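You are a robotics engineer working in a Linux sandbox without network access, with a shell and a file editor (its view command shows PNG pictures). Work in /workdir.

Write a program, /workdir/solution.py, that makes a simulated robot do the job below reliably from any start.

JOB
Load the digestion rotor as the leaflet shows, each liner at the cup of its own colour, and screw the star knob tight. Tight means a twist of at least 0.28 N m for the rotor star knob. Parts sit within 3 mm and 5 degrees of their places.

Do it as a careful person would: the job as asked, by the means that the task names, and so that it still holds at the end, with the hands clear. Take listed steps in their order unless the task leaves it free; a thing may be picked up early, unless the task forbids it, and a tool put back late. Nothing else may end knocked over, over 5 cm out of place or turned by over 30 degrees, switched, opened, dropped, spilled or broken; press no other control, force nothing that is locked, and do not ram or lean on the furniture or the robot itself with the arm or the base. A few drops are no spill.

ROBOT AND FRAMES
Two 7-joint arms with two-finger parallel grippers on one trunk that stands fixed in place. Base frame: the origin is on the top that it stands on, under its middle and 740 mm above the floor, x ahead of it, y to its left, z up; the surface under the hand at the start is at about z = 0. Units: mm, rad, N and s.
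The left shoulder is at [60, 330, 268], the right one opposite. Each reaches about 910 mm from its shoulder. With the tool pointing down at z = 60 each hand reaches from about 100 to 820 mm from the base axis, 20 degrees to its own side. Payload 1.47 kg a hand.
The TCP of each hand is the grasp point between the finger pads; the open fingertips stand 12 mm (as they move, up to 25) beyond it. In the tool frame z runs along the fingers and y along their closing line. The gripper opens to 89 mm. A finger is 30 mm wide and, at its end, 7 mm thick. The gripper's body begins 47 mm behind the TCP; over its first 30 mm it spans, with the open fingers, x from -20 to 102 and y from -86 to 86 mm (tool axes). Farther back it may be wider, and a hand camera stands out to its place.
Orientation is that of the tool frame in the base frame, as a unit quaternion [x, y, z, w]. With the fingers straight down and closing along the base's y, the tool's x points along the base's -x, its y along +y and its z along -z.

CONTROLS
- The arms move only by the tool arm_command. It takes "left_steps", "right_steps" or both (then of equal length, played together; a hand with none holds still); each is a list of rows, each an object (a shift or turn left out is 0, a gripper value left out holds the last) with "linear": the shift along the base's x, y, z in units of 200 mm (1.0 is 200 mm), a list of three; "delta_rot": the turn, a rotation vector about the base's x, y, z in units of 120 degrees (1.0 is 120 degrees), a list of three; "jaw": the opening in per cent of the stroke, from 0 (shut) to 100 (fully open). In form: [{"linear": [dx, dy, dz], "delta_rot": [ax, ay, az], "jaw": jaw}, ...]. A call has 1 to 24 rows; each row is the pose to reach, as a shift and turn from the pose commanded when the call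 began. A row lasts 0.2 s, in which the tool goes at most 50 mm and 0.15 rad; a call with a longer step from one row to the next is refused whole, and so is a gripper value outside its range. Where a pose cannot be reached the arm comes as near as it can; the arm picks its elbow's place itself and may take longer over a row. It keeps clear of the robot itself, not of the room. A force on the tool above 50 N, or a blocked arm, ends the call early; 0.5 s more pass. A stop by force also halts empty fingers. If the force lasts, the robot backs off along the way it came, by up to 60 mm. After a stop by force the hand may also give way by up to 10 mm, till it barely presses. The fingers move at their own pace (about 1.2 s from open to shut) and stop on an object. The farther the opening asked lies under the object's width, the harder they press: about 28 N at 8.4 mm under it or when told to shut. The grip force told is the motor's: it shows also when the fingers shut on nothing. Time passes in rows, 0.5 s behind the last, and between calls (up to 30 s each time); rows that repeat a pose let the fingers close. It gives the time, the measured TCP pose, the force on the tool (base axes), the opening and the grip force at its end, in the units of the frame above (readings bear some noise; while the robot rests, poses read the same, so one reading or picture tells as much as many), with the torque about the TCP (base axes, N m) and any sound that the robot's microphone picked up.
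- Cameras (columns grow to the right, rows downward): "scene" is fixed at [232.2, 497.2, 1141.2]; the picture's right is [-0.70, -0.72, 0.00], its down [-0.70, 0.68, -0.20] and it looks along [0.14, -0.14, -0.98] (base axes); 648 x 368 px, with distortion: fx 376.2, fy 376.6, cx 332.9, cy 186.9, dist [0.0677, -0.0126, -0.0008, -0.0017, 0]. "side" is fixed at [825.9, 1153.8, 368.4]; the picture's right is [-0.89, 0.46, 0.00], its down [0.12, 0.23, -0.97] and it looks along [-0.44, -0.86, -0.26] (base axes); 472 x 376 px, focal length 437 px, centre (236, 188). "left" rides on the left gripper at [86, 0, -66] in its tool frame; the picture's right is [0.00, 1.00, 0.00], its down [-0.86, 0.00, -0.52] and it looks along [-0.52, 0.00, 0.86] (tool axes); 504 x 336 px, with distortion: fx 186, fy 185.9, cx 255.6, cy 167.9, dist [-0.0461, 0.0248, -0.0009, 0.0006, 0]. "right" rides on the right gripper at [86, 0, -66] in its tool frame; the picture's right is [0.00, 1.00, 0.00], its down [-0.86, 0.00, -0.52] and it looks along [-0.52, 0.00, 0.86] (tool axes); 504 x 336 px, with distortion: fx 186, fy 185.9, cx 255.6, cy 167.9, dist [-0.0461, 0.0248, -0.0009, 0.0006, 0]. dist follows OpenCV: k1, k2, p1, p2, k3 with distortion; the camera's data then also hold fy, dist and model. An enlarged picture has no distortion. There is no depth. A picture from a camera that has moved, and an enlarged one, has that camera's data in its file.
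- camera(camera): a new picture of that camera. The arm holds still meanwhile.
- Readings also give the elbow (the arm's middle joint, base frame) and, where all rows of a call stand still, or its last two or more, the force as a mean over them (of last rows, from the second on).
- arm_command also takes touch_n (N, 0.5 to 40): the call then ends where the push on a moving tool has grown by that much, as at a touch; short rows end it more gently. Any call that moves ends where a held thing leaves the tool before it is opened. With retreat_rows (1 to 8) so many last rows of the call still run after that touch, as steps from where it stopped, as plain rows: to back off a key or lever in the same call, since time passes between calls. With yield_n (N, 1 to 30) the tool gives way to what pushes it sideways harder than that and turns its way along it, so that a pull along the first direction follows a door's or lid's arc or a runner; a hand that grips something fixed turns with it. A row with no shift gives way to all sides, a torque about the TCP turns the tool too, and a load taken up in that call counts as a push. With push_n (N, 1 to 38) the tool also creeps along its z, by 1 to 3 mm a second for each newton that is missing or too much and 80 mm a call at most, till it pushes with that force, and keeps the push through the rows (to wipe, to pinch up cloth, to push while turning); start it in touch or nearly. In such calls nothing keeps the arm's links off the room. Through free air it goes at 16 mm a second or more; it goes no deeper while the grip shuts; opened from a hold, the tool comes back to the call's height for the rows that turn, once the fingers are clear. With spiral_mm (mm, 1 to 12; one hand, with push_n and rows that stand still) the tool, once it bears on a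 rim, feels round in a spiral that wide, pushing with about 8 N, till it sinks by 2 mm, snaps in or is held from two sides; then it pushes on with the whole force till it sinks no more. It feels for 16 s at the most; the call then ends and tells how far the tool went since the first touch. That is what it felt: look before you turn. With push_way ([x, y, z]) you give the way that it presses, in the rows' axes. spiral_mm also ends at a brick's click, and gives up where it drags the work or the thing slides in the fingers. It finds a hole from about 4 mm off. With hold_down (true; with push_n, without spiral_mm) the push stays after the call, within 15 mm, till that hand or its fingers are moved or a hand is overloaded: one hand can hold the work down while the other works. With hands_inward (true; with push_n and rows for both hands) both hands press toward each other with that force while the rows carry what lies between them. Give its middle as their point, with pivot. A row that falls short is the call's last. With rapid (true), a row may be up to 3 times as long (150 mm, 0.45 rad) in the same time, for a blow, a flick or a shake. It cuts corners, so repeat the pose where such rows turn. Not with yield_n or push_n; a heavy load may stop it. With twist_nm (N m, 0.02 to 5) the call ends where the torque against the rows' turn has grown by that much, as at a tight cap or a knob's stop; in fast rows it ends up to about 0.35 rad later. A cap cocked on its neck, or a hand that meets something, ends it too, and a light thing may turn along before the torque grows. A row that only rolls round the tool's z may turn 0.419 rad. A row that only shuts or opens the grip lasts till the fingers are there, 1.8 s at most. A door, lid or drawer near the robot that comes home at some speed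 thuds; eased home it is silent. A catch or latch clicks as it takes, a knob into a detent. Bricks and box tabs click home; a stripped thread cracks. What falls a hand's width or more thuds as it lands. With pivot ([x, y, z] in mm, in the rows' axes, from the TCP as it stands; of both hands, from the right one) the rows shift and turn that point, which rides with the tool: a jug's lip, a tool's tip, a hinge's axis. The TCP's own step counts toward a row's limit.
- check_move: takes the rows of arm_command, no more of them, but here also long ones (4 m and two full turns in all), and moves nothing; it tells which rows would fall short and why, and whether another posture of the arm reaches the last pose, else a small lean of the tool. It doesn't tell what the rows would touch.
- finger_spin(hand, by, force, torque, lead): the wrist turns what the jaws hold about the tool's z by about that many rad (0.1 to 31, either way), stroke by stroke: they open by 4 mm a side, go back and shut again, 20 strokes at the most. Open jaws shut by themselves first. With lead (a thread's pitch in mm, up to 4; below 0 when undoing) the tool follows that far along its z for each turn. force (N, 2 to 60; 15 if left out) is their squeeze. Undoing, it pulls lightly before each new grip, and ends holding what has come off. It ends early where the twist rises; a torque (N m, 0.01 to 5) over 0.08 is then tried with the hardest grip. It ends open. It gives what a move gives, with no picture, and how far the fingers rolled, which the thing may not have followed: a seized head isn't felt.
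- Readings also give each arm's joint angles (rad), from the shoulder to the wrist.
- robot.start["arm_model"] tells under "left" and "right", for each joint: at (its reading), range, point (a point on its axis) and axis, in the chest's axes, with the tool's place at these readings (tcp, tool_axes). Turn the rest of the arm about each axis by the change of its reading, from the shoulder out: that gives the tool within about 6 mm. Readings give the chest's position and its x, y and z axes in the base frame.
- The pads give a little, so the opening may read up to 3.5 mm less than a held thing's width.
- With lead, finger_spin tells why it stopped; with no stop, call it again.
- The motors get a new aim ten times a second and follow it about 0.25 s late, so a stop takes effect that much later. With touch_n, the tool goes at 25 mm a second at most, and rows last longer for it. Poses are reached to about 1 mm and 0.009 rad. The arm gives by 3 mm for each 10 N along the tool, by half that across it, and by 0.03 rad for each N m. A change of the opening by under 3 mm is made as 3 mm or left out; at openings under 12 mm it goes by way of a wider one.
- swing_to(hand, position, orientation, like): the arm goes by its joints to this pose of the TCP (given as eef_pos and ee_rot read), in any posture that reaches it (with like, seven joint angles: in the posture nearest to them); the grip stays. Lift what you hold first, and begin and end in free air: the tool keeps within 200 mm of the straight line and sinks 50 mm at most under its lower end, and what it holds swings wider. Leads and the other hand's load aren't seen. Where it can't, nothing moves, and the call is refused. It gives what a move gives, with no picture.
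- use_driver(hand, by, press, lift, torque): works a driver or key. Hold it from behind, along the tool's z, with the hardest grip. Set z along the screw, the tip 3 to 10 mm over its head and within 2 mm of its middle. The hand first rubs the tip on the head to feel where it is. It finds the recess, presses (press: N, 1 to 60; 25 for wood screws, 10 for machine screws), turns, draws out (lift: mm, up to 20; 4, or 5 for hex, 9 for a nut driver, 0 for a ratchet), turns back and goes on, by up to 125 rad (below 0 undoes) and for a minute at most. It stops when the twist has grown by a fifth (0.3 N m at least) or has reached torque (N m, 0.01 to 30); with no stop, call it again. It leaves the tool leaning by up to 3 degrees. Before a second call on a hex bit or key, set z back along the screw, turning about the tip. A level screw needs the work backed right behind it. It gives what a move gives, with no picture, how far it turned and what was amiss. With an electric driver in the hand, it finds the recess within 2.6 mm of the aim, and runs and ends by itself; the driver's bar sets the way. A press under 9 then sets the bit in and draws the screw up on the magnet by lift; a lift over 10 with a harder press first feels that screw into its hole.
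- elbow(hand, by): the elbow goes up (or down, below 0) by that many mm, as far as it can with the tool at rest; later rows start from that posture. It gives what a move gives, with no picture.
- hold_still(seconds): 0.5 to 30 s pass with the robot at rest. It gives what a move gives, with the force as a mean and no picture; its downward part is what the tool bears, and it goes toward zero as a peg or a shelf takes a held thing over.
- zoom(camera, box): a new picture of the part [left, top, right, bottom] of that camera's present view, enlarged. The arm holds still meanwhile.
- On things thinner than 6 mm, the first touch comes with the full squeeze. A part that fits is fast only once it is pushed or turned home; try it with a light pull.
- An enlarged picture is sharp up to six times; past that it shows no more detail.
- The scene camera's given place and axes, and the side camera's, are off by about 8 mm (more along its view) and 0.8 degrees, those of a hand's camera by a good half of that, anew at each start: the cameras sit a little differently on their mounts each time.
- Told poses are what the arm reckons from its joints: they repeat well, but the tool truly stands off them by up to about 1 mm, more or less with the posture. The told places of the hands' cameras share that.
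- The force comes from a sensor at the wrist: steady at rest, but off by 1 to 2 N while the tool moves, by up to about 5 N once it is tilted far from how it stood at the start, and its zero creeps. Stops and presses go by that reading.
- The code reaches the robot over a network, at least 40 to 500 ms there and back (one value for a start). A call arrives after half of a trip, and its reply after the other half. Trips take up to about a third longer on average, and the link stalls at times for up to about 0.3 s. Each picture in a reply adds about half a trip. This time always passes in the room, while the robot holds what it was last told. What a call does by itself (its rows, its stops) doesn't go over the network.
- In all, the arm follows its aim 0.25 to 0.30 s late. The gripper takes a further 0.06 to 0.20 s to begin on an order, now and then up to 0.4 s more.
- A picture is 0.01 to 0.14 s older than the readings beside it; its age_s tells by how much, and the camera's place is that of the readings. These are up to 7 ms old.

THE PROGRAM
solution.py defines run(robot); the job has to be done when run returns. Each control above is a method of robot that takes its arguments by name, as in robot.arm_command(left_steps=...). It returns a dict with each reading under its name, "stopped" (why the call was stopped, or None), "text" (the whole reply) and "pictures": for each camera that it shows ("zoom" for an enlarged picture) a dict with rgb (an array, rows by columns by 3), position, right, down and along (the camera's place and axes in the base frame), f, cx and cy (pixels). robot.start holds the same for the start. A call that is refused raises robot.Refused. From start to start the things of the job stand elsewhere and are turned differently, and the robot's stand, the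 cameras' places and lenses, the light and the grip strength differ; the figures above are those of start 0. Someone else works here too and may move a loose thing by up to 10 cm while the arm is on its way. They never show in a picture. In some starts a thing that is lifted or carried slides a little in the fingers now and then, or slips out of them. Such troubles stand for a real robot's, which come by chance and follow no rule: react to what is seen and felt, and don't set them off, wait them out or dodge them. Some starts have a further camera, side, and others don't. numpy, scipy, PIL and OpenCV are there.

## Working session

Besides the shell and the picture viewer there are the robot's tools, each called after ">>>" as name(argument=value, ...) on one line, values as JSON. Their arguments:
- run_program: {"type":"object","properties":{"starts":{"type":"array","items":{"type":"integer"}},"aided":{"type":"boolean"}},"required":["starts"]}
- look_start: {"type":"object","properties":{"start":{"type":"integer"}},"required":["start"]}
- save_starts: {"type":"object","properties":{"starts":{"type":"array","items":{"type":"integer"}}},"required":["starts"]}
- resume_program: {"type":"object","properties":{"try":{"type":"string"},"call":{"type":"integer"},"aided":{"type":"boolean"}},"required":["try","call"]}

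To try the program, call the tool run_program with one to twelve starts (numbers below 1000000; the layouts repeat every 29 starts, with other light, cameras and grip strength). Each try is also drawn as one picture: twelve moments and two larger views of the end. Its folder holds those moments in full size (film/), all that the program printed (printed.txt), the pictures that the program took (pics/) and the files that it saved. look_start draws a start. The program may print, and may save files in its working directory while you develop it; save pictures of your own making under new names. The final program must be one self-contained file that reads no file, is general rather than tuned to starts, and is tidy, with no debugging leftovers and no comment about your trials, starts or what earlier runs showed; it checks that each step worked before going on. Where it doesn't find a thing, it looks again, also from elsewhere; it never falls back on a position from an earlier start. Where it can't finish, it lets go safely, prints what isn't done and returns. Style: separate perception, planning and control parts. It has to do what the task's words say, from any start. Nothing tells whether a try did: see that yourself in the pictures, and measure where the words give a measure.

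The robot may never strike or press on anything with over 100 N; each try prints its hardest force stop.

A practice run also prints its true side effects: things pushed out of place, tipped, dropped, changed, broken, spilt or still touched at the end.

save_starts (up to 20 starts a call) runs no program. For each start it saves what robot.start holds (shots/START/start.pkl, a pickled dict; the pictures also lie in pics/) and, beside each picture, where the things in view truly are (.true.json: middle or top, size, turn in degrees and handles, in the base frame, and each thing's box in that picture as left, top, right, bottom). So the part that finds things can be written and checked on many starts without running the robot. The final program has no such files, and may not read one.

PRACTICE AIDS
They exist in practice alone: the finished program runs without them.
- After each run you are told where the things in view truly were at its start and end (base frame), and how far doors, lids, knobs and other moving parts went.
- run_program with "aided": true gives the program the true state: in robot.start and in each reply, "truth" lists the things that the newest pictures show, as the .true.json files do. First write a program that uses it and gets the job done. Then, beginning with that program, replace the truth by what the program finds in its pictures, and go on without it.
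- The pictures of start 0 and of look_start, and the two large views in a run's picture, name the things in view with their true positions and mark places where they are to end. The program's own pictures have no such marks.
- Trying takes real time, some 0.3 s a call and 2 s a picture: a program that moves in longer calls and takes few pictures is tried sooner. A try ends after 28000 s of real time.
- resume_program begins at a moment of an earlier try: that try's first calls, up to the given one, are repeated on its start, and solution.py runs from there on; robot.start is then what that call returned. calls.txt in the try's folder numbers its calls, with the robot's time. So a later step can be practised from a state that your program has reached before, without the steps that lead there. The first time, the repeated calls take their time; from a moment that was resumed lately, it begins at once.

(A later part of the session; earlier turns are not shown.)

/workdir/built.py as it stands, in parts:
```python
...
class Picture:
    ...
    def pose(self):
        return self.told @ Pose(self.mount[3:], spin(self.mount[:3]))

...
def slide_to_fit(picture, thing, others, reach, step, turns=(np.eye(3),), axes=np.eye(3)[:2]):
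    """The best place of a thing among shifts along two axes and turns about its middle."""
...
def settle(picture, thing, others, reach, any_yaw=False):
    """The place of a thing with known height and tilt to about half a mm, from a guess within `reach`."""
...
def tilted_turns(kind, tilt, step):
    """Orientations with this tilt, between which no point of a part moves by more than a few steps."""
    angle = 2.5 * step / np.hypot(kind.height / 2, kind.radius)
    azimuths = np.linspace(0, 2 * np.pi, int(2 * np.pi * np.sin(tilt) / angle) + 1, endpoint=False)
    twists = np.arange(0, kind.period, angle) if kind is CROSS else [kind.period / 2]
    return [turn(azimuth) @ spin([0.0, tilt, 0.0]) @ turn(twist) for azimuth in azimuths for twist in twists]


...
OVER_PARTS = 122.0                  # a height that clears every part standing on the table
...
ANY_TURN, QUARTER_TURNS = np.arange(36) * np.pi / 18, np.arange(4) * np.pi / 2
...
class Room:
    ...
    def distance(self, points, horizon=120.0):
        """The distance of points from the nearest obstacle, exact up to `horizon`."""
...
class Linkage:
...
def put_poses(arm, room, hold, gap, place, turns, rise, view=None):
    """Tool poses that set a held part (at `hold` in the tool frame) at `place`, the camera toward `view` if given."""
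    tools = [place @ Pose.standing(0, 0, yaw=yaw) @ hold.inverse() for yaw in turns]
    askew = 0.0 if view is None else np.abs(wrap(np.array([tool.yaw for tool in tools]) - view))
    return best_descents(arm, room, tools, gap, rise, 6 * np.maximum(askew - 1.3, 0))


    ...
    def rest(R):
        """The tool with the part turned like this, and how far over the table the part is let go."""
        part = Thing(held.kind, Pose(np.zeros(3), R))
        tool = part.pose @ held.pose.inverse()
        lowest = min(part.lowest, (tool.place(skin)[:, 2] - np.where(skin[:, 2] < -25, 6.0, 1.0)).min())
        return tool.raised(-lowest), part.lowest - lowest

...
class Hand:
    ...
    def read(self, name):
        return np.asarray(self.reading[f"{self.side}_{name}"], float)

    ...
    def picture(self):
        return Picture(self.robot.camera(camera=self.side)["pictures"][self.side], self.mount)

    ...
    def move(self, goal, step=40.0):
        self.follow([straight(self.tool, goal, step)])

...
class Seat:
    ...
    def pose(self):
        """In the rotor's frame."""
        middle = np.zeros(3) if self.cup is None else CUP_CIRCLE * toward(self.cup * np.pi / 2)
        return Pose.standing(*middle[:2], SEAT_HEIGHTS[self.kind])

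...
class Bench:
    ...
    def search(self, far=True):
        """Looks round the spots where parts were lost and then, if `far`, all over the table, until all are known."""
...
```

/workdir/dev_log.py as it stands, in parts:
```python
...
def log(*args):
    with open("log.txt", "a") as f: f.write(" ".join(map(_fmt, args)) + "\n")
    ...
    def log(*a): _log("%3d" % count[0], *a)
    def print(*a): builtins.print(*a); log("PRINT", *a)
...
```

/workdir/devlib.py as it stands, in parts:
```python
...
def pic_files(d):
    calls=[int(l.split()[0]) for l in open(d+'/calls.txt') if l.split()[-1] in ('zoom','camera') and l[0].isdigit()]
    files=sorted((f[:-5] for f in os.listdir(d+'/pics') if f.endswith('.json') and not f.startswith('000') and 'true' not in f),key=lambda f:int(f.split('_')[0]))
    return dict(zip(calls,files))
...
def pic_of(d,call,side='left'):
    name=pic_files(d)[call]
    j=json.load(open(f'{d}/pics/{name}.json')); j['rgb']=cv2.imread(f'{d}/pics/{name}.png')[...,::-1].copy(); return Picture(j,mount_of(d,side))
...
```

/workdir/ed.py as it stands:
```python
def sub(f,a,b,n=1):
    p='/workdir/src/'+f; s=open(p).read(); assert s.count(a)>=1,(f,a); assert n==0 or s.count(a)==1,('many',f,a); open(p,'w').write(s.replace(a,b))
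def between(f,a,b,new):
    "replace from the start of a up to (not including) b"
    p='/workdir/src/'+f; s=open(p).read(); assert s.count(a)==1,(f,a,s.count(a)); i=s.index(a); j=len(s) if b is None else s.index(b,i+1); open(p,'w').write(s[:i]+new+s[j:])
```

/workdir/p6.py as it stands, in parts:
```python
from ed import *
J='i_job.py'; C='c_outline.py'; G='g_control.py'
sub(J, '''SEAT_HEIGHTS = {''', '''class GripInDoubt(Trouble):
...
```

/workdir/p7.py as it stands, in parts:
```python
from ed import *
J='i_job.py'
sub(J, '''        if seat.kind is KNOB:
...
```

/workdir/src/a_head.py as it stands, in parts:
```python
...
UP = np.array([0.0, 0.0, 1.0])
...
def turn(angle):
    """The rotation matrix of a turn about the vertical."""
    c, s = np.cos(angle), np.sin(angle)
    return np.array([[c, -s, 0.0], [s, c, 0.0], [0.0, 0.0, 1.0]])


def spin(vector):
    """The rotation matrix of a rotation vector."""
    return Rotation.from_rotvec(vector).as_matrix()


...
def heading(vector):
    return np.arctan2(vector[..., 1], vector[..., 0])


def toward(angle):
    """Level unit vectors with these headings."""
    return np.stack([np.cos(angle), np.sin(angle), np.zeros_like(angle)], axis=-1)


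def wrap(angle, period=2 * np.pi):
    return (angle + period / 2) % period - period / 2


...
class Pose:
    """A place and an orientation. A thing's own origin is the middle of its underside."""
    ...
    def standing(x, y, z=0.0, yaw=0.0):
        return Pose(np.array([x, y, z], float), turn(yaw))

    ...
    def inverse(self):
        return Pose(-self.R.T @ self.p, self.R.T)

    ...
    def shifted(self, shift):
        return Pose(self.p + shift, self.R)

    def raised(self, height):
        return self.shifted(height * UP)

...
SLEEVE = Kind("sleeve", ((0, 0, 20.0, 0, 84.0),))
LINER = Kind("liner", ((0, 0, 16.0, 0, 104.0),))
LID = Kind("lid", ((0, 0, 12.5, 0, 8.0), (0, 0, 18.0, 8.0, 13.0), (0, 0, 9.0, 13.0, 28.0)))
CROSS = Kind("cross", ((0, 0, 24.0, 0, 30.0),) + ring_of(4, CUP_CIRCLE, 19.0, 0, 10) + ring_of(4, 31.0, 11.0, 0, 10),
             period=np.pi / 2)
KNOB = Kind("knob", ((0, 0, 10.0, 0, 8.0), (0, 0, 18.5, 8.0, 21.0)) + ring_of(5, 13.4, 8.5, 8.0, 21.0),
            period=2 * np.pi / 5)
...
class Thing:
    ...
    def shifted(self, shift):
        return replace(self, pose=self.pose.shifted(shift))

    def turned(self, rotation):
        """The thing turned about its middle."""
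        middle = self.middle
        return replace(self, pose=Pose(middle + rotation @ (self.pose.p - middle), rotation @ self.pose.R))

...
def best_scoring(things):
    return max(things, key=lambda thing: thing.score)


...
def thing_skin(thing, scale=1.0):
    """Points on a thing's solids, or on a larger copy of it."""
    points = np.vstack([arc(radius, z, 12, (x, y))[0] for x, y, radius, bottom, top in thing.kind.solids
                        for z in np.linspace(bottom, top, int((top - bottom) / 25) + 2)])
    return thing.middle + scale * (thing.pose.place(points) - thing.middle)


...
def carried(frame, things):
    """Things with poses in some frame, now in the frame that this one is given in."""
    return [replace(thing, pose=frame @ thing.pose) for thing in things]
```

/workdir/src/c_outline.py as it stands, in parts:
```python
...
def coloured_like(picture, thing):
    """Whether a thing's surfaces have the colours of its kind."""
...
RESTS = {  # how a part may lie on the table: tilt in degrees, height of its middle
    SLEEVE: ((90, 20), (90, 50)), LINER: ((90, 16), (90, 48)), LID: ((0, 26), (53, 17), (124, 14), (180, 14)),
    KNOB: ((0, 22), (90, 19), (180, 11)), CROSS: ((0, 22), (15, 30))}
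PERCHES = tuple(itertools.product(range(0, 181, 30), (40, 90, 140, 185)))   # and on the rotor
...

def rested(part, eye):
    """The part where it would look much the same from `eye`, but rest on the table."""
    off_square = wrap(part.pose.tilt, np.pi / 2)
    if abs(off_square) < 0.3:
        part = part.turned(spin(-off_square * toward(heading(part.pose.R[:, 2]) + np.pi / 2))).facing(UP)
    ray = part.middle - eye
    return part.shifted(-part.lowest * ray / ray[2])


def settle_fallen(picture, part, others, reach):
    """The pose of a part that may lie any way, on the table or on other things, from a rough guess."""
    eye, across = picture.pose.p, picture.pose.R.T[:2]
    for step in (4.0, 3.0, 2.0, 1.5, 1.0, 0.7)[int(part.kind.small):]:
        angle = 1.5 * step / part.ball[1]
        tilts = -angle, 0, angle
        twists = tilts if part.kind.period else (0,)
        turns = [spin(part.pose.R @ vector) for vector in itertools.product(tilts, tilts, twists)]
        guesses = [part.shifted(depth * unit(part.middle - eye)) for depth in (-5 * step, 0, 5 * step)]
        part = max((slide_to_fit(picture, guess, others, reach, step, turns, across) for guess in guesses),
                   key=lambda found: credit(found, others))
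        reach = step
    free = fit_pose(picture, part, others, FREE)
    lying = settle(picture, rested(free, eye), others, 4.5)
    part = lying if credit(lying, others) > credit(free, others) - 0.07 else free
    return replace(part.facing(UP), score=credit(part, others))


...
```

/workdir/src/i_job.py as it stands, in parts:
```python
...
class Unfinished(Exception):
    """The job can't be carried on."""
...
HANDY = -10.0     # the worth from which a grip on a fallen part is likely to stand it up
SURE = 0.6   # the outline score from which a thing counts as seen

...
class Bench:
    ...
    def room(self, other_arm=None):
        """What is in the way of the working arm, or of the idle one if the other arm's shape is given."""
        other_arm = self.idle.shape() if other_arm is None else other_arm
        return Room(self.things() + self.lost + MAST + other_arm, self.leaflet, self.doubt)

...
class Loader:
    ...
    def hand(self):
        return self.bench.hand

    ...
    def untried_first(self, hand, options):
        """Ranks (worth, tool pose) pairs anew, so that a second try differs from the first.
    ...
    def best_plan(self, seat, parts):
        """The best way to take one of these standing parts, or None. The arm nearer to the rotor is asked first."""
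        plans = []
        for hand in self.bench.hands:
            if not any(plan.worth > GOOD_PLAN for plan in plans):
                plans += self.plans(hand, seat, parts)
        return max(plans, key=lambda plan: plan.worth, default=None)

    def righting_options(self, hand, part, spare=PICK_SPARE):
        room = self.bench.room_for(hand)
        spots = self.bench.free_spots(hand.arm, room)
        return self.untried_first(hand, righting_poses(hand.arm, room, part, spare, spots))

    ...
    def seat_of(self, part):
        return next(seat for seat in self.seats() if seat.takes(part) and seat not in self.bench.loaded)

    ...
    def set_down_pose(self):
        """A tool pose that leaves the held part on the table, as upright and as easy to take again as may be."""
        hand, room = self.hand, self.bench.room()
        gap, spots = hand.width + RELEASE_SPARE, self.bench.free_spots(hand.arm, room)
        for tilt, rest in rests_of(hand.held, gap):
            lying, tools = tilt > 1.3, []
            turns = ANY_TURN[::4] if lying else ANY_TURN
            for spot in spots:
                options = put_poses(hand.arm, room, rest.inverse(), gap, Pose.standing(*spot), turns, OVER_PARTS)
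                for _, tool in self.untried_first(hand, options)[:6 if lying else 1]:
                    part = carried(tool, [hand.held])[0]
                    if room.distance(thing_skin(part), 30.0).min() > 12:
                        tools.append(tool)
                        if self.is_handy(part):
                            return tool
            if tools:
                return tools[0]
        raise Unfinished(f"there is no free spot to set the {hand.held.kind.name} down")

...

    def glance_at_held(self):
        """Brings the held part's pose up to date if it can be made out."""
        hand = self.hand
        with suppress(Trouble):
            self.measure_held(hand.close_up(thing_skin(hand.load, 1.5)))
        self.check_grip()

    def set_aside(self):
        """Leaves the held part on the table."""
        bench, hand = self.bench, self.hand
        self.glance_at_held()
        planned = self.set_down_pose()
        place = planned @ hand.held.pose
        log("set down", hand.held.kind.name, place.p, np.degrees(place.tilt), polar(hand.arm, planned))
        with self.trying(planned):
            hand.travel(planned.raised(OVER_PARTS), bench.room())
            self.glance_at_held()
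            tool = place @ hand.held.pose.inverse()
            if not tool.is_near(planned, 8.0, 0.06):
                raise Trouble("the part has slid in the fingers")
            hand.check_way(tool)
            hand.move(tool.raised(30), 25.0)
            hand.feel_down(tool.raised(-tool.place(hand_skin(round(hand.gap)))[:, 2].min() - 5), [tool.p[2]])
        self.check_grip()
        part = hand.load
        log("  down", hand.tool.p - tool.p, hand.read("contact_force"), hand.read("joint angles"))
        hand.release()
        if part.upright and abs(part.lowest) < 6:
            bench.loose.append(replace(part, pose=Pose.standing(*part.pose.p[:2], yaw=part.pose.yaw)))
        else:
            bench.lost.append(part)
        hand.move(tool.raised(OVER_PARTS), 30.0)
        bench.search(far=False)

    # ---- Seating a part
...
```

```bash
cd /workdir; for d in runs/*; do [ -f $d/log.txt ] && grep -q "set down \(lid\|knob\)" $d/log.txt && { echo "== $d"; grep -E "set down (lid|knob)|review fallen (lid|knob)|pick (lid|knob)" $d/log.txt | awk '/set down/{print; s=1; next} /review fallen/{last=$0} /pick/{ if(last!="") print last; last=""; print}' | grep -B2 -A2 "set down" | cut -c1-150 | head -24; }; done 2>/dev/null | tail -130; grep -n "MOST_LEAN\|^LEANS" src/*.py; sed -n '/^GRIPS/,/^def /p' src/e_planning.py
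```

```text
899 pick lid None [587.53 300.35  10.29] moved [ 0.07  0.35 -0.17] 0.74 [ -0.03 533.41  31.59   1.16  -0.     0.52   0.  ]
904 set down lid [215.06  73.33   5.74] 0.00 [ -1.06 298.13  28.8    1.41   0.    -0.44   0.  ]
== runs/024_start17
480 review fallen knob [338.99 223.05 170.91] [ 0.45  0.29 -0.64] 0.46 0.92
480 pick knob None [338.9  223.03 160.41] moved [ 0.45  0.29 -0.64] 0.92 [ -0.37 298.95 187.84   0.28  -0.01   0.01   0.  ]
489 set down knob [278.28  47.71  -0.  ] 0.00 [ -0.91 357.15  28.88   0.04  -0.     0.02   0.  ]
519 set down knob [278.28  47.71   4.5 ] 0.00 [ -0.92 364.42  23.89  -0.13   0.     0.04  -0.  ]
521 set down knob [278.28  47.71   6.83] 0.00 [ -0.93 368.61  24.5   -0.29  -0.02  -0.05  -0.  ]
523 set down knob [278.28  47.71   2.78] 0.00 [ -0.9  370.12  23.55   0.21   0.01   0.    -0.  ]
== runs/031_start42
529 review fallen lid [219.89 -26.07  15.31] [-1.71  0.39 -0.01] 124.20 0.65
529 pick lid None [224.28 -36.78  23.18] moved [-1.71  0.39 -0.01] 0.65 [  1.08 341.62  27.84   0.88   0.     0.     0.  ]
538 set down lid [333.67 247.86  14.  ] 60.00 [  1.12 638.83  25.5    1.49   0.    -1.12   0.  ]
566 review fallen lid [ 229.29 -304.05   17.54] [0.26 0.68 1.36] 133.38 0.69
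566 pick lid None [ 233.72 -294.89   27.16] moved [0.26 0.68 1.36] 0.69 [  0.18 175.4   35.28   0.93  -0.     0.52   0.  ]
575 set down lid [241.96  -2.8   26.28] 108.00 [  1.07 376.64  40.16   0.02  -0.03   0.81   0.01]
618 review fallen lid [226.36 -19.21  12.88] [-0.53  0.12 -0.47] 124.24 0.62
618 pick lid None [228.04  -7.76  20.76] moved [-0.53  0.12 -0.47] 0.62 [ -1.12 385.9   29.88  -0.59  -0.     0.26   0.  ]
627 set down lid [203.41 -56.55  14.66] 72.00 [ -1.22 412.04  29.11   1.21   0.    -0.65   0.  ]
641 pick lid None [186.22 -56.8    0.  ] moved [-0.15 -0.15 -0.09] 0.85 [ -1.26 406.91  39.98  -0.05   0.     0.     0.  ]
686 pick knob None [  97.51 -103.91    0.  ] moved [-0.24  0.8   0.  ] 0.86 [ -1.48 435.54  27.43   0.42   0.     0.     0.  ]
== runs/033_start125
315 pick lid None [148.18 107.43   0.  ] moved [0.43 0.32 0.  ] 0.87 [ -1.19 239.59  39.98  -0.12   0.     0.     0.  ]
374 pick knob None [  88.33 -159.48    0.  ] moved [-1.12  0.85  0.  ] 0.84 [  1.4  174.71  31.49  -0.25   0.     0.35  -0.  ]
384 set down knob [148.75 107.19   0.  ] 0.00 [  1.38 446.26  31.02   1.42  -0.     0.35   0.  ]
399 pick knob None [150.78 107.19   0.  ] moved [ 1.41 -0.35  0.  ] 0.87 [ -1.18 240.78  27.43   0.2    0.     0.    -0.  ]
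406 pick knob None [150.07 106.9    0.  ] moved [-0.78 -0.26  0.  ] 0.84 [ -1.19 240.78  27.43  -0.43   0.     0.     0.  ]
== runs/033_start130
317 review fallen lid [ 403.38 -286.41   27.8 ] [ 0.64 -1.23 -2.57] 0.16 0.85
317 pick lid None [ 403.41 -286.43   13.8 ] moved [ 0.64 -1.23 -2.57] 0.85 [  0.11 347.2   58.22  -1.42   0.     0.7   -0.  ]
326 set down lid [281.94 -63.48  -0.  ] 0.00 [  0.88 353.36  44.11   0.17  -0.     0.71   0.  ]
337 pick lid None [283.43 -62.08   0.  ] moved [0.62 0.89 0.  ] 0.88 [  0.88 349.    39.98  -0.09   0.     0.    -0.  ]
360 pick lid None [ 246.69 -374.16    0.  ] moved [ 1.35 -1.56  0.  ] 0.88 [ -0.23 193.15  42.38  -0.03   0.     0.17  -0.  ]
== runs/036_start125
319 pick lid None [147.99 107.79   0.  ] moved [0.3  0.43 0.  ] 0.86 [ -1.19 239.18  39.98  -0.11   0.     0.    -0.  ]
379 pick knob None [  88.28 -159.53    0.  ] moved [-1.11  0.99  0.  ] 0.84 [  1.4  174.66  31.49  -0.23  -0.     0.35   0.  ]
389 set down knob [148.53 106.81  -0.  ] 0.00 [  1.36 445.17  32.09  -1.54   0.     0.35  -0.  ]
410 pick knob None [148.54 106.41   0.  ] moved [ 0.04 -0.54  0.  ] 0.83 [ -1.19 240.67  27.43  -0.25   0.     0.    -0.  ]
== runs/040_start165
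347 pick lid None [101.69 201.98   0.  ] moved [-0.2   0.17  0.  ] 0.88 [ -1.26 137.12  43.95  -0.05  -0.     0.35   0.  ]
411 pick knob None [60.57 71.43  0.  ] moved [-1.76  1.79  0.  ] 0.82 [  1.57 403.1   31.49  -0.74  -0.     0.35  -0.  ]
421 set down knob [171.34  90.49  -0.  ] 0.00 [  1.31 437.53  32.27  -0.09   0.01   0.35  -0.  ]
442 pick knob None [172.7   89.05   0.  ] moved [ 1.53 -1.57  0.  ] 0.79 [ -1.13 265.83  27.43  -0.13   0.     0.    -0.  ]
== runs/041_start142
296 pick lid None [498.16 272.22   0.  ] moved [-1.47  0.57  0.  ] 0.88 [ -0.13 442.05  39.98  -0.13   0.     0.    -0.  ]
340 pick knob None [ 64.55 -58.07   0.  ] moved [-0.68 -0.66  0.  ] 0.74 [ -1.56 388.97  29.86   0.46   0.     0.17  -0.  ]
350 set down knob [275.83  35.77   0.  ] 0.00 [ -0.94 365.75  30.48   0.06   0.     0.17  -0.  ]
360 pick knob None [276.73  35.72   0.  ] moved [0.39 0.04 0.  ] 0.85 [ -0.94 365.54  27.43   0.06   0.     0.     0.  ]
== runs/045_start154
311 pick lid None [147.27 107.34   0.  ] moved [ 0.22 -0.23  0.  ] 0.88 [ -1.2  239.25  39.98  -0.11   0.     0.     0.  ]
371 pick knob None [  88.1  -159.76    0.  ] moved [-1.03  0.88  0.  ] 0.83 [  1.4  174.49  31.49  -0.25  -0.     0.35   0.  ]
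381 set down knob [199.03  64.55   0.  ] 0.00 [  1.23 421.09  32.85   0.34   0.     0.36  -0.  ]
401 pick knob None [198.42  64.99   0.  ] moved [-0.96 -0.14  0.  ] 0.86 [ -1.09 299.07  27.43   0.16   0.     0.     0.  ]
== runs/047_start152
 13 review fallen knob [270.44 -37.42   9.33] [-0.25 -1.07 -1.17] 179.88 0.82
 13 pick knob None [270.42 -37.43  19.83] moved [-0.25 -1.07 -1.17] 0.82 [ -1.05 427.52  30.8    0.    -0.     0.52   0.  ]
 22 set down knob [517.   255.5   27.41] 108.00 [ -0.18 459.97  35.27   1.22  -0.    -0.73  -0.  ]
 94 review fallen knob [514.27 259.29  22.  ] [1.97 0.12 0.86] 90.00 0.97
 94 pick knob None [508.17 250.74  22.  ] moved [1.97 0.12 0.86] 0.97 [ -0.14 462.26  36.8    1.09   0.     0.52  -0.  ]
103 set down knob [600.   337.5    9.33] 12.00 [  0.04 536.48  28.53  -1.22  -0.04  -0.84  -0.02]
117 pick knob None [599.71 340.02   0.  ] moved [0.82 0.04 0.07] 0.88 [  0.02 539.8   27.43  -0.29   0.    -0.     0.  ]
== runs/048_start161
 16 review fallen lid [199.03 284.36  14.13] [ 1.05 -1.02 -1.13] 123.80 0.70
 16 pick lid None [188.21 288.63  21.92] moved [ 1.05 -1.02 -1.13] 0.70 [ -0.29 145.71  31.42   0.99  -0.     0.52   0.  ]
 25 set down lid [262.5   41.5   20.94] 106.42 [ -0.98 357.49  33.67   0.28   0.     0.    -0.  ]
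 42 review fallen lid [280.75  12.13  15.2 ] [-0.78 -1.92 -1.04] 123.24 0.69
 42 pick lid None [289.27  20.15  22.87] moved [-0.78 -1.92 -1.04] 0.69 [ -0.97 387.17  32.45  -1.42  -0.     0.52   0.  ]
 51 set down lid [648.   301.    12.97] 36.00 [ -0.03 590.43  26.86  -1.71  -0.01  -1.02  -0.  ]
 65 pick lid None [649.55 313.36   0.  ] moved [ 0.02 -0.   -0.06] 0.91 [ -0.03 589.69  39.98   0.03   0.     0.     0.  ]
109 pick knob None [132.5  -91.69   0.  ] moved [ 2.61 -1.77  0.15] 0.84 [ -1.4  427.86  27.43   0.53  -0.    -0.    -0.  ]
== runs/052_start171
297 pick lid None [416.99  61.28   0.  ] moved [0.2  0.27 0.  ] 0.87 [ -0.64 446.64  39.98   0.64   0.     0.     0.  ]
341 pick knob None [ 64.66 -59.07   0.  ] moved [-1.27 -0.74  0.  ] 0.68 [ -1.56 390.67  31.49   0.48   0.     0.35   0.  ]
351 set down knob [277.74  35.6    0.  ] 0.00 [ -0.93 368.44  31.57   0.06   0.     0.34  -0.  ]
361 pick knob None [277.76  34.88   0.  ] moved [ 0.19 -0.16  0.  ] 0.84 [ -0.93 366.52  27.43   0.04   0.     0.     0.  ]
== runs/053_start178
318 pick lid None [402.16  66.16   0.  ] moved [ 0.68 -0.42  0.  ] 0.92 [ -0.66 432.15  39.98   0.66   0.     0.     0.  ]
363 pick knob None [157.96 -90.77   0.  ] moved [ 0.4  -0.03  0.  ] 0.85 [ -1.34 432.05  27.43   0.09   0.     0.     0.  ]
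389 set down knob [416.28 175.83   0.  ] 0.00 [ -0.41 389.39  28.06   0.06  -0.01   0.01   0.  ]
399 pick knob None [416.39 175.51   0.  ] moved [-0.31  0.48  0.  ] 0.86 [ -0.41 388.53  27.43   0.07   0.     0.    -0.  ]
== runs/053_start183
318 pick lid None [147.03 106.7    0.  ] moved [ 0.43 -0.45  0.  ] 0.86 [ -1.2  239.81  39.98  -0.11   0.     0.     0.  ]
381 pick knob None [  89.12 -159.59    0.  ] moved [-1.23  1.31  0.  ] 0.85 [  1.4  174.72  31.49  -0.25  -0.     0.35   0.  ]
391 set down knob [199.44  63.82   0.  ] 0.00 [  1.23 419.75  32.11   0.34  -0.     0.35   0.  ]
412 pick knob None [201.26  63.06   0.  ] moved [ 1.34 -1.53  0.  ] 0.78 [ -1.08 302.15  27.43   0.17   0.     0.    -0.  ]
== runs/058_start212
475 pick lid None [148.22 107.75   0.  ] moved [ 1.85 -0.42  0.  ] 0.83 [ -1.19 239.11  39.98  -0.12   0.     0.    -0.  ]
559 pick knob None [  88.74 -158.89    0.  ] moved [-2.51  2.04  0.  ] 0.85 [  1.4  175.55  31.49  -0.26  -0.     0.35   0.  ]
569 set down knob [150.04 106.3    0.  ] 0.00 [  1.36 445.73  32.95  -1.36   0.01   0.35  -0.  ]
601 pick knob None [150.51 105.41   0.  ] moved [ 0.71 -1.53  0.  ] 0.79 [ -1.19 242.14  27.43  -0.07   0.     0.    -0.  ]
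== runs/058_start229
478 pick lid None [84.74 45.9   0.  ] moved [ 0.11 -0.09  0.  ] 0.89 [  1.5  377.66  42.38  -0.72  -0.     0.17   0.  ]
540 pick knob None [ 64.88 -58.89   0.  ] moved [ 0.1  -1.56  0.  ] 0.76 [ -1.56 390.82  31.49   0.45  -0.     0.35   0.  ]
550 set down knob [276.33  36.38   0.  ] 0.00 [ -0.94 367.17  32.44   0.06  -0.01   0.35   0.  ]
560 pick knob None [276.76  36.14   0.  ] moved [ 0.64 -0.24  0.  ] 0.88 [ -0.94 365.21  27.43   0.04   0.     0.    -0.  ]
== runs/059_start238
335 review fallen lid [326.7  461.06  13.48] [-0.93 -0.41 -1.98] 179.87 0.81
335 pick lid None [326.67 461.06  27.48] moved [-0.93 -0.41 -1.98] 0.81 [  0.46 301.65  32.32   0.07   0.     0.52  -0.  ]
344 set down lid [510.9  553.72  22.69] 108.00 [  0.47 502.83  28.84  -1.51   0.    -0.74   0.  ]
362 review fallen lid [518.85 536.34  14.12] [-0.28  0.74 -1.13] 123.08 0.83
362 pick lid None [513.08 546.55  21.77] moved [-0.28  0.74 -1.13] 0.83 [  0.43 502.93  26.59   1.66   0.     0.    -0.  ]
371 set down lid [337.07  98.17  18.99] 84.00 [ -0.69 357.73  29.02  -0.35   0.     0.67  -0.  ]
394 review fallen lid [323.04 119.83  16.84] [ 0.15 -0.01  0.3 ] 140.63 0.73
394 pick lid None [326.37 111.6   27.66] moved [ 0.15 -0.01  0.3 ] 0.73 [ -0.68 338.5   36.1   -0.51   0.     0.    -0.  ]
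403 set down lid [337.07  98.17  23.62] 96.00 [ -0.7  360.68  36.17   0.35   0.     0.78  -0.  ]
408 set down lid [337.07  98.17  17.07] 84.00 [ -0.7  366.03  32.56  -0.34   0.     0.7   -0.  ]
430 review fallen lid [324.27 117.93  18.33] [ 0.57 -1.17  1.73] 143.11 0.74
430 pick lid None [329.12 111.06  29.53] moved [ 0.57 -1.17  1.73] 0.74 [ -0.68 340.74  31.69  -0.28   0.     0.     0.  ]
439 set down lid [337.07  98.17  17.44] 84.00 [ -0.7  364.61  29.04  -0.34   0.     0.67  -0.  ]
461 review fallen lid [328.11 118.27  19.48] [ 0.49 -1.27  2.85] 148.52 0.74
461 pick lid None [331.65 111.88  31.42] moved [ 0.49 -1.27  2.85] 0.74 [ -0.67 343.19  33.03  -0.4    0.     0.    -0.  ]
470 set down lid [337.07  98.17  23.19] 108.00 [ -0.69 356.07  29.12  -0.34  -0.01   0.71   0.  ]
493 review fallen lid [318.05 128.36  16.48] [ 0.57 -0.44 -0.04] 140.52 0.74
493 pick lid None [323.36 121.21  27.29] moved [ 0.57 -0.44 -0.04] 0.74 [ -0.66 329.51  35.74  -0.27   0.     0.    -0.  ]
502 set down lid [337.07  98.17  17.07] 84.00 [ -0.7  365.93  32.14  -0.36  -0.     0.66   0.  ]
524 review fallen lid [315.91 117.42  18.19] [ 0.45 -1.01  1.56] 144.55 0.74
524 pick lid None [318.96 109.9   29.59] moved [ 0.45 -1.01  1.56] 0.74 [ -0.7  334.35  31.6   -0.49   0.     0.    -0.  ]
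533 set down lid [337.07  98.17  17.51] 84.00 [ -0.7  363.5   29.05  -0.37  -0.     0.68   0.  ]
555 review fallen lid [324.11 119.71  17.28] [ 0.24 -0.53  0.77] 140.28 0.76
555 pick lid None [328.33 111.82  28.05] moved [ 0.24 -0.53  0.77] 0.76 [ -0.67 339.54  36.53  -0.41   0.     0.     0.  ]
== runs/059_start241
337 pick lid None [148.34 107.11   0.  ] moved [-0.11  1.24  0.  ] 0.89 [ -1.19 239.72  39.98  -0.12   0.     0.    -0.  ]
401 pick knob None [  89.02 -159.61    0.  ] moved [ 1.93 -0.35  0.  ] 0.82 [  1.4  174.88  31.49  -0.24   0.     0.35  -0.  ]
411 set down knob [147.29 108.6    0.  ] 0.00 [  1.37 447.78  31.54  -1.55  -0.01   0.35   0.  ]
435 pick knob None [147.43 109.1    0.  ] moved [-0.01 -0.48  0.  ] 0.88 [ -1.19 237.54  27.43  -0.24   0.     0.    -0.  ]
== runs/059_start258
290 pick lid None [498.68 271.41   0.  ] moved [ 0.02 -0.47  0.  ] 0.89 [ -0.13 442.55  39.98  -0.13   0.     0.     0.  ]
334 pick knob None [ 65.06 -58.67   0.  ] moved [-0.73 -0.28  0.  ] 0.78 [ -1.56 390.39  31.49   0.46   0.     0.35   0.  ]
344 set down knob [277.39  34.63   0.  ] 0.00 [ -0.94 369.31  31.94   0.06   0.     0.35  -0.  ]
354 pick knob None [277.28  33.99   0.  ] moved [ 0.33 -0.66  0.  ] 0.86 [ -0.94 367.04  27.43   0.05   0.     0.    -0.  ]
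src/e_planning.py:14:LEANS = (0, 10, -10, 20, -20, 30, -30, 40)  # degrees
src/e_planning.py:16:MOST_LEAN = np.radians(77)
src/e_planning.py:276:            if -tool.R[2, 2] > np.cos(MOST_LEAN) and drop < (0.1 if held.kind.long else 8.0):
GRIPS = {SLEEVE: Grip(40.0, (44.0, 18.0), 40.0, (42, 56, 28, 70, 14, 80, 4)),
         LINER: Grip(32.0, (42.0, 17.0), 32.0, (66, 82, 52, 96, 36, 20, 6)),
         LID: Grip(18.0, (13.0,), 36.0, (10.5,)),
         CROSS: Grip(48.0, (18.0,), 48.0, (23,)),
         KNOB: Grip(42.0, (17.0,), 42.0, (12,))}


# ---- The shapes of the robot and the room ---------------------------------------------

def tool_turn(yaw, lean=0.0):
```

```bash
cd /workdir; cp -r src src_bak12; sed -n '/^class Thing/,$p' src/a_head.py; cat > t_lid.py <<'E'
from devlib import *
d='runs/059_start238'
import re,time
rows=[(int(l.split()[0]),l) for l in open(d+'/log.txt') if re.search(r'(found|review fallen) lid',l)]
ims=[]
for call,l in rows:
    if call>640: break
    v=np.array(re.search(r'\[(.*?)\]',l).group(1).split(),float)
    if np.hypot(v[0]-322,v[1]-119)>16: continue
    pf=pic_files(d); c=call if call in pf else call-1
    if c not in pf: continue
    pic=pic_of(d,c); out=[]
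    for tilt in (0,53,90,124,141,180):
        best=None
        for R in tilted_turns(LID,np.radians(tilt),1.5):
            part=Thing(LID,Pose(v-R@(14*UP),R)); ray=part.middle-pic.pose.p; part=part.shifted(-part.lowest*ray/ray[2])
            f=slide_to_fit(pic,part,[],7.5,1.5)
            if best is None or f.score>best.score: best=f
        best=settle(pic,best,[],3.0); out.append(best)
    print(call,l.split(']')[-1][:22].strip(),'|',' '.join(f'{np.degrees(b.pose.tilt):.0f}:{b.score:.2f}({np.degrees(heading(b.pose.R[:,2])):.0f})' for b in out))
E
python3 t_lid.py
```

```text
class Thing:
    kind: Kind
    pose: Pose
    colour: str = None
    score: float = 0.0

    @property
    def top(self):
        return self.pose.place(self.kind.height * UP)

    @property
    def middle(self):
        return self.pose.place(self.kind.height / 2 * UP)

    @property
    def lowest(self):
        """The height of its lowest point."""
        return min(self.pose.place([x, y, z])[2] - radius * np.sin(self.pose.tilt)
                   for x, y, radius, *ends in self.kind.solids for z in ends)

    @property
    def upright(self):
        return self.pose.tilt < 0.06

    @property
    def stands(self):
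        """Whether it stands upright on the table."""
        return self.upright and abs(self.pose.p[2]) < 3.0

    @property
    def toppled(self):
        return self.pose.tilt > 0.6

    @property
    def ball(self):
        """The middle and radius of a ball round the thing."""
        bottom = min(solid[3] for solid in self.kind.solids)
        half = (self.kind.height - bottom) / 2
        return self.pose.place((bottom + half) * UP), np.hypot(half, self.kind.radius)

    def shifted(self, shift):
        return replace(self, pose=self.pose.shifted(shift))

    def turned(self, rotation):
        """The thing turned about its middle."""
        middle = self.middle
        return replace(self, pose=Pose(middle + rotation @ (self.pose.p - middle), rotation @ self.pose.R))

    def facing(self, direction):
        """A sleeve is the same at both ends: this takes the end toward a direction as its top."""
        if self.kind is SLEEVE and self.pose.R[:, 2] @ direction < 0:
            return self.turned(spin(np.pi * self.pose.R[:, 1]))
        return self


def best_scoring(things):
    return max(things, key=lambda thing: thing.score)


def arc(radius, z, count, centre=(0.0, 0.0), middle=0.0, span=2 * np.pi):
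    """Points and tangents along a level arc."""
    angles = middle + ((np.arange(count) + 0.5) / count - 0.5) * span
    return radius * toward(angles) + [centre[0], centre[1], z], toward(angles + np.pi / 2)


def thing_skin(thing, scale=1.0):
    """Points on a thing's solids, or on a larger copy of it."""
    points = np.vstack([arc(radius, z, 12, (x, y))[0] for x, y, radius, bottom, top in thing.kind.solids
                        for z in np.linspace(bottom, top, int((top - bottom) / 25) + 2)])
    return thing.middle + scale * (thing.pose.place(points) - thing.middle)


def distance_to(thing, points):
    """The distance of points from a thing; below 0 inside it."""
    local = (points - thing.pose.p) @ thing.pose.R
    distance = np.full(points.shape[:-1], np.inf)
    for x, y, radius, bottom, top in thing.kind.solids:
        aside = np.hypot(local[..., 0] - x, local[..., 1] - y) - radius
        above = np.maximum(bottom - local[..., 2], local[..., 2] - top)
        outside = np.hypot(np.maximum(aside, 0), np.maximum(above, 0))
        distance = np.minimum(distance, outside + np.minimum(np.maximum(aside, above), 0))
    return distance


def carried(frame, things):
    """Things with poses in some frame, now in the frame that this one is given in."""
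    return [replace(thing, pose=frame @ thing.pose) for thing in things]

383 144.39 0.56 None True | 0:0.38(0) 53:0.41(-75) 90:0.23(-84) 124:0.69(120) 141:0.55(104) 180:0.45(2)
384 163.90 0.53 None True | 0:0.38(0) 53:0.41(-69) 90:0.23(-75) 124:0.72(119) 141:0.58(106) 180:0.45(0)
390 140.89 0.75 None True | 0:0.34(0) 53:0.55(-66) 90:0.29(-52) 124:0.76(120) 141:0.75(113) 180:0.46(1)
394 140.63 0.73 | 0:0.41(0) 53:0.55(-70) 90:0.32(-51) 124:0.82(121) 141:0.75(113) 180:0.49(-5)
419 150.04 0.54 None True | 0:0.40(0) 53:0.38(-57) 90:0.25(-72) 124:0.72(128) 141:0.56(119) 180:0.44(1)
420 150.05 0.47 None True | 0:0.41(0) 53:0.41(-56) 90:0.24(-71) 124:0.74(128) 141:0.59(119) 180:0.43(-1)
426 143.01 0.75 None True | 0:0.35(0) 53:0.54(-59) 90:0.29(-46) 124:0.74(128) 141:0.74(122) 180:0.49(3)
430 143.11 0.74 | 0:0.42(0) 53:0.50(-42) 90:0.29(-40) 124:0.76(124) 141:0.75(123) 180:0.47(6)
450 180.00 0.44 None True | 0:0.40(0) 53:0.40(-57) 90:0.20(-84) 124:0.73(127) 141:0.57(119) 180:0.44(-8)
451 146.59 0.43 None True | 0:0.41(0) 53:0.41(-56) 90:0.22(-73) 124:0.72(127) 141:0.59(116) 180:0.44(-9)
457 149.19 0.74 None True | 0:0.34(0) 53:0.52(-58) 90:0.27(-35) 124:0.74(128) 141:0.73(121) 180:0.47(-5)
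461 148.52 0.74 | 0:0.40(0) 53:0.52(-56) 90:0.30(-40) 124:0.79(127) 141:0.76(120) 180:0.46(3)
481 134.30 0.59 None True | 0:0.39(0) 53:0.38(-43) 90:0.24(-59) 124:0.74(135) 141:0.57(127) 180:0.45(-5)
482 180.00 0.43 None True | 0:0.39(0) 53:0.37(-60) 90:0.22(-65) 124:0.75(135) 141:0.57(129) 180:0.43(-6)
489 140.28 0.74 None True | 0:0.36(0) 53:0.43(-87) 90:0.26(-76) 124:0.75(136) 141:0.74(127) 180:0.51(-5)
493 140.52 0.74 | 0:0.44(0) 53:0.50(-32) 90:0.31(-36) 124:0.73(137) 141:0.74(129) 180:0.46(-2)
513 180.00 0.46 None True | 0:0.38(0) 53:0.40(-62) 90:0.23(-89) 124:0.73(114) 141:0.59(112) 180:0.45(3)
514 147.68 0.58 None True | 0:0.38(0) 53:0.41(-79) 90:0.21(-117) 124:0.72(115) 141:0.57(108) 180:0.46(-7)
520 144.39 0.73 None True | 0:0.34(0) 53:0.54(-69) 90:0.30(-53) 124:0.76(116) 141:0.73(113) 180:0.44(2)
524 144.55 0.74 | 0:0.38(0) 53:0.55(-73) 90:0.32(-50) 124:0.82(115) 141:0.75(111) 180:0.43(6)
544 143.68 0.57 None True | 0:0.38(0) 53:0.40(-77) 90:0.24(-65) 124:0.73(123) 141:0.58(111) 180:0.46(3)
545 151.71 0.45 None True | 0:0.39(0) 53:0.40(-78) 90:0.25(-73) 124:0.72(121) 141:0.59(113) 180:0.45(2)
551 140.04 0.74 None True | 0:0.32(0) 53:0.52(-62) 90:0.30(-77) 124:0.74(121) 141:0.74(115) 180:0.48(4)
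555 140.28 0.76 | 0:0.40(0) 53:0.55(-51) 90:0.31(-47) 124:0.83(120) 141:0.78(117) 180:0.47(1)
575 145.77 0.58 None True | 0:0.39(0) 53:0.40(-59) 90:0.22(-74) 124:0.75(125) 141:0.57(117) 180:0.46(-2)
576 147.67 0.57 None True | 0:0.40(0) 53:0.38(-57) 90:0.23(-73) 124:0.73(125) 141:0.56(114) 180:0.44(-3)
583 141.82 0.73 None True | 0:0.34(0) 53:0.52(-44) 90:0.29(-48) 124:0.74(127) 141:0.73(117) 180:0.47(-1)
587 141.90 0.74 | 0:0.41(0) 53:0.51(-45) 90:0.30(-38) 124:0.74(121) 141:0.75(120) 180:0.45(-3)
607 134.43 0.59 None True | 0:0.32(0) 53:0.32(-95) 90:0.32(151) 124:0.69(146) 141:0.56(139) 180:0.38(1)
608 180.00 0.38 None True | 0:0.33(0) 53:0.39(-119) 90:0.27(152) 124:0.70(144) 141:0.53(130) 180:0.37(-5)
614 158.43 0.66 None True | 0:0.44(0) 53:0.49(-38) 90:0.26(-77) 124:0.72(147) 141:0.69(130) 180:0.51(-2)
618 148.27 0.77 | 0:0.40(0) 53:0.48(-38) 90:0.29(-66) 124:0.75(146) 141:0.75(131) 180:0.52(-5)
638 0.00 0.26 None True T | 0:0.26(0) 53:0.29(153) 90:0.75(134) 124:0.31(-11) 141:0.31(-39) 180:0.28(-3)
640 43.05 0.24 None True | 0:0.26(0) 53:0.30(150) 90:0.72(134) 124:0.30(-10) 141:0.34(-31) 180:0.27(-9)
```

```bash
cd /workdir; cat > e1.py <<'E'
from ed import *
sub('a_head.py','''    def facing(self, direction):''','''    def tipped(self, tilt):
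        """The thing tipped on or back about its middle, to this tilt."""
        return self.turned(spin((tilt - self.pose.tilt) * toward(heading(self.pose.R[:, 2]) + np.pi / 2)))

    def facing(self, direction):''')
sub('c_outline.py','''    SLEEVE: ((90, 20), (90, 50)), LINER: ((90, 16), (90, 48)), LID: ((0, 26), (53, 17), (124, 14), (180, 14)),
    KNOB: ((0, 22), (90, 19), (180, 11)), CROSS: ((0, 22), (15, 30))}''','''    SLEEVE: ((90, 20), (90, 50)), LINER: ((90, 16), (90, 48)), CROSS: ((0, 22), (15, 30)),
    LID: ((0, 26), (53, 17), (90, 18), (124, 14), (180, 14)), KNOB: ((0, 22), (90, 19), (180, 11))}''')
between('c_outline.py','def rested(part, eye):','def settle_fallen(','''def settle_at_rest(picture, part, others):
    """The best fit of a part that rests on the table, in line with where the picture shows it."""
    def on_table(part):
        ray = part.middle - picture.pose.p
        return part.shifted(-part.lowest * ray / ray[2])

    if part.kind.small:   # quite different poses of these look much alike, so all are tried
        guesses = [part.tipped(np.radians(tilt)).turned(turn(yaw))
                   for tilt, _ in RESTS[part.kind] for yaw in np.arange(36) * np.pi / 18]
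        part = best_scoring(slide_to_fit(picture, on_table(guess), others, 7.5, 1.5) for guess in guesses)
    elif abs(off_square := wrap(part.pose.tilt, np.pi / 2)) < 0.3:
        part = part.tipped(part.pose.tilt - off_square).facing(UP)
    return settle(picture, on_table(part), others, 4.5)


''')
sub('c_outline.py','lying = settle(picture, rested(free, eye), others, 4.5)','lying = settle_at_rest(picture, free, others)')
between('i_job.py','''            lying, tools = tilt > 1.3, []''','''    def glance_at_held(self):''','''            lying, ranked = tilt > ON_ITS_SIDE, []
            turns = ANY_TURN[::4] if lying else ANY_TURN
            for spot in spots:
                options = put_poses(hand.arm, room, rest.inverse(), gap, Pose.standing(*spot), turns, OVER_PARTS)
                for _, tool in self.untried_first(hand, options)[:6 if lying else 1]:
                    part = carried(tool, [hand.held])[0]
                    if room.distance(thing_skin(part), 30.0).min() > 12:
                        ranked.append((self.handiness(part), tool))
                        if ranked[-1][0] > HANDY:
                            return tool
            if ranked:
                return max(ranked, key=lambda option: option[0])[1]
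        raise Unfinished(f"there is no free spot to set the {hand.held.kind.name} down")

    def handiness(self, part):
        """The worth of the next grip on a part that is let go like this: to its seat or, if it lies, to standing."""
        if part.upright:
            plan = self.best_plan(self.seat_of(part), [part.shifted(-part.lowest * UP)])
            return 0.0 if plan is not None and plan.direct else -np.inf
        if part.pose.tilt <= ON_ITS_SIDE:
            return 0.0
        part = part.tipped(np.radians(124 if part.kind is LID else 90))
        options = self.righting_options(self.hand, part.shifted(-part.lowest * UP))
        return options[0][0] if options else -np.inf

''')
sub('i_job.py','''SURE = 0.6 ''','''ON_ITS_SIDE = 1.3   # the tilt beyond which a part that is let go stays lying
SURE = 0.6 ''')
sub('i_job.py','''        else:
            bench.lost.append(part)
        hand.move(tool.raised(OVER_PARTS), 30.0)''','''        else:
            bench.lost.append(part)
            self.tried.append(tool)
        hand.move(tool.raised(OVER_PARTS), 30.0)''')
E
python3 e1.py; cat > t_lid2.py <<'E'
from devlib import *
import re,time,sys
for d in sys.argv[1:]:
  pf=pic_files(d); hints={}
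  L=open(d+'/log.txt').read().split('\n')
  for i,l in enumerate(L):
    m=re.match(r'\s*(\d+) found (lid|knob) \[(.*?)\] (\S+) (\S+)',l)
    if not m or float(m.group(5))<0.2: continue
    call=int(m.group(1)); kind=LID if m.group(2)=='lid' else KNOB; v=np.array(m.group(3).split(),float); tilt=float(m.group(4))
    if call not in pf or (tilt<1 and v[2]<16) or call>660: continue
    side='left'
    try: pic=pic_of(d,call,side)
    except Exception as e: continue
    best=None
    for R in tilted_turns(kind,np.radians(tilt),1.5):
        part=Thing(kind,Pose(v-R@(kind.height/2*UP),R)); f=slide_to_fit(pic,part,[],1.5,1.5)
        if best is None or f.score>best.score: best=f
    t=time.time(); r=settle_fallen(pic,best,[],8.0)
    print(d[5:],call,kind.name,'was',v,tilt,m.group(5),'-> now',r.middle,f'{np.degrees(r.pose.tilt):.0f} {r.score:.2f} az {np.degrees(heading(r.pose.R[:,2])):.0f}',coloured_like(pic,r),f'{time.time()-t:.1f}s')
E
python3 t_lid2.py runs/059_start238 runs/048_start161 runs/047_start152 2>&1 | cut -c1-170
```

```text
059_start238 317 lid was [326.74 461.31  14.  ] 180.0 0.89 -> now [326.75 461.32  14.  ] 180 0.89 az 149 True 0.5s
059_start238 356 lid was [514.69 532.32  45.19] 174.99 0.45 -> now [519.27 535.43  15.29] 124 0.69 az -59 True 0.5s
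059_start238 357 lid was [519.13 535.6   15.26] 123.7 0.71 -> now [519.11 535.58  15.29] 124 0.71 az -61 True 0.5s
059_start238 383 lid was [321.57 120.24  16.62] 144.39 0.56 -> now [320.47 122.44  15.29] 124 0.72 az 119 True 0.5s
059_start238 384 lid was [325.22 116.38  16.13] 163.9 0.53 -> now [320.32 122.25  15.29] 124 0.75 az 120 False 0.5s
059_start238 390 lid was [322.89 119.85  16.54] 140.89 0.75 -> now [321.51 122.08  15.29] 124 0.74 az 118 False 0.5s
059_start238 419 lid was [323.24 118.79  16.62] 150.04 0.54 -> now [320.89 121.42  15.29] 124 0.71 az 129 True 0.5s
059_start238 420 lid was [325.22 118.66  16.62] 150.05 0.47 -> now [321.16 121.57  15.29] 124 0.72 az 127 True 0.5s
059_start238 426 lid was [323.7 119.1  16.6] 143.01 0.75 -> now [322.07 120.88  15.29] 124 0.74 az 127 True 0.5s
059_start238 450 lid was [328.3  115.27  14.  ] 180.0 0.44 -> now [324.26 123.02  15.29] 124 0.72 az 126 True 0.5s
059_start238 451 lid was [326.76 122.66  16.64] 146.59 0.43 -> now [324.27 123.19  15.29] 124 0.72 az 126 True 0.5s
059_start238 457 lid was [327.62 119.55  16.63] 149.19 0.74 -> now [325.37 122.15  15.29] 124 0.75 az 128 True 0.5s
059_start238 481 lid was [315.4  130.84  16.22] 134.3 0.59 -> now [315.36 130.37  15.29] 124 0.72 az 135 False 0.6s
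059_start238 482 lid was [320.5  123.79  14.  ] 180.0 0.43 -> now [315.06 130.4   15.29] 124 0.69 az 136 True 0.5s
059_start238 489 lid was [317.48 128.8   16.52] 140.28 0.74 -> now [315.79 130.18  15.29] 124 0.76 az 135 True 0.6s
059_start238 513 lid was [316.81 114.9   14.  ] 180.0 0.46 -> now [313.34 121.89  15.29] 124 0.73 az 114 True 1.3s
059_start238 514 lid was [314.76 119.21  16.64] 147.68 0.58 -> now [313.8  121.58  15.29] 124 0.64 az 112 True 0.5s
059_start238 520 lid was [315.46 118.43  16.62] 144.39 0.73 -> now [314.41 120.93  15.29] 124 0.76 az 116 False 0.5s
059_start238 544 lid was [322.48 120.82  16.61] 143.68 0.57 -> now [321.39 122.75  15.29] 124 0.73 az 122 True 0.5s
059_start238 545 lid was [328.22 117.64  16.59] 151.71 0.45 -> now [321.68 122.82  15.29] 124 0.72 az 120 True 0.5s
059_start238 551 lid was [323.88 120.24  16.51] 140.04 0.74 -> now [322.26 121.75  15.29] 124 0.75 az 123 True 0.5s
059_start238 575 lid was [323.8  118.24  16.64] 145.77 0.58 -> now [321.88 120.09  15.29] 124 0.72 az 127 True 0.5s
059_start238 576 lid was [324.24 118.08  16.64] 147.67 0.57 -> now [321.99 120.58  15.29] 124 0.72 az 126 True 0.5s
059_start238 583 lid was [324.51 117.83  16.57] 141.82 0.73 -> now [322.76 119.26  15.29] 124 0.73 az 126 True 0.5s
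059_start238 607 lid was [328.57 126.46  16.23] 134.43 0.59 -> now [329.15 126.42  15.29] 124 0.71 az 144 True 0.5s
059_start238 608 lid was [330.85 124.56  14.  ] 180.0 0.38 -> now [329.05 126.09  15.29] 124 0.67 az 145 True 0.5s
059_start238 614 lid was [334.63 123.3   16.33] 158.43 0.66 -> now [329.99 125.78  15.29] 124 0.72 az 145 True 0.5s
059_start238 640 lid was [322.07 122.83  18.76] 43.05 0.24 -> now [327.48 117.32  18.  ] 90 0.73 az 134 True 0.5s
059_start238 641 lid was [327.07 126.6   18.75] 39.42 0.24 -> now [327.38 117.32  18.  ] 90 0.74 az 135 True 0.5s
059_start238 648 lid was [338.68 110.58  16.49] 139.58 0.27 -> now [334.03 110.88  15.29] 124 0.29 az 130 False 0.5s
059_start238 649 lid was [337.89 107.55  16.45] 156.04 0.30 -> now [334.31 111.35  15.29] 124 0.28 az 132 False 0.5s
059_start238 651 lid was [239.67 -23.69  18.33] 29.39 0.49 -> now [243.08 -25.37  14.  ] 180 0.42 az -160 False 0.5s
048_start161 37 lid was [281.53  14.05  16.24] 134.58 0.63 -> now [293.    14.57  14.  ] 0 0.00 az -128 False 0.5s
047_start152 9 knob was [270.69 -36.35  10.5 ] 180.0 0.88 -> now [273.54 -41.77  10.5 ] 180 0.89 az 112 True 0.7s
047_start152 36 knob was [522.44 259.61  17.8 ] 44.01 0.21 -> now [510.59 268.66  10.5 ] 0 0.00 az -120 False 0.7s
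047_start152 37 knob was [512.52 258.52  19.85] 95.68 0.58 -> now [500.31 267.46  10.5 ] 0 0.00 az -168 False 0.7s
047_start152 38 knob was [390.3  279.1   68.29] 21.18 0.25 -> now [368.92 282.41  21.66] 90 0.34 az -120 False 0.6s
047_start152 44 knob was [520.96 263.6   13.85] 26.32 0.31 -> now [530.44 246.32  10.5 ] 0 0.00 az -63 False 0.6s
047_start152 47 knob was [413.06 195.25  24.18] 108.31 0.37 -> now [406.87 213.76  33.1 ] 112 0.27 az 19 False 0.7s
047_start152 55 knob was [402.95 231.67  24.29] 110.54 0.64 -> now [402.97 210.36  19.4 ] 90 0.38 az 171 False 0.7s
047_start152 75 knob was [516.42 256.51  22.  ] 90.0 0.59 -> now [503.47 217.68  10.5 ] 0 0.00 az 142 False 0.7s
```

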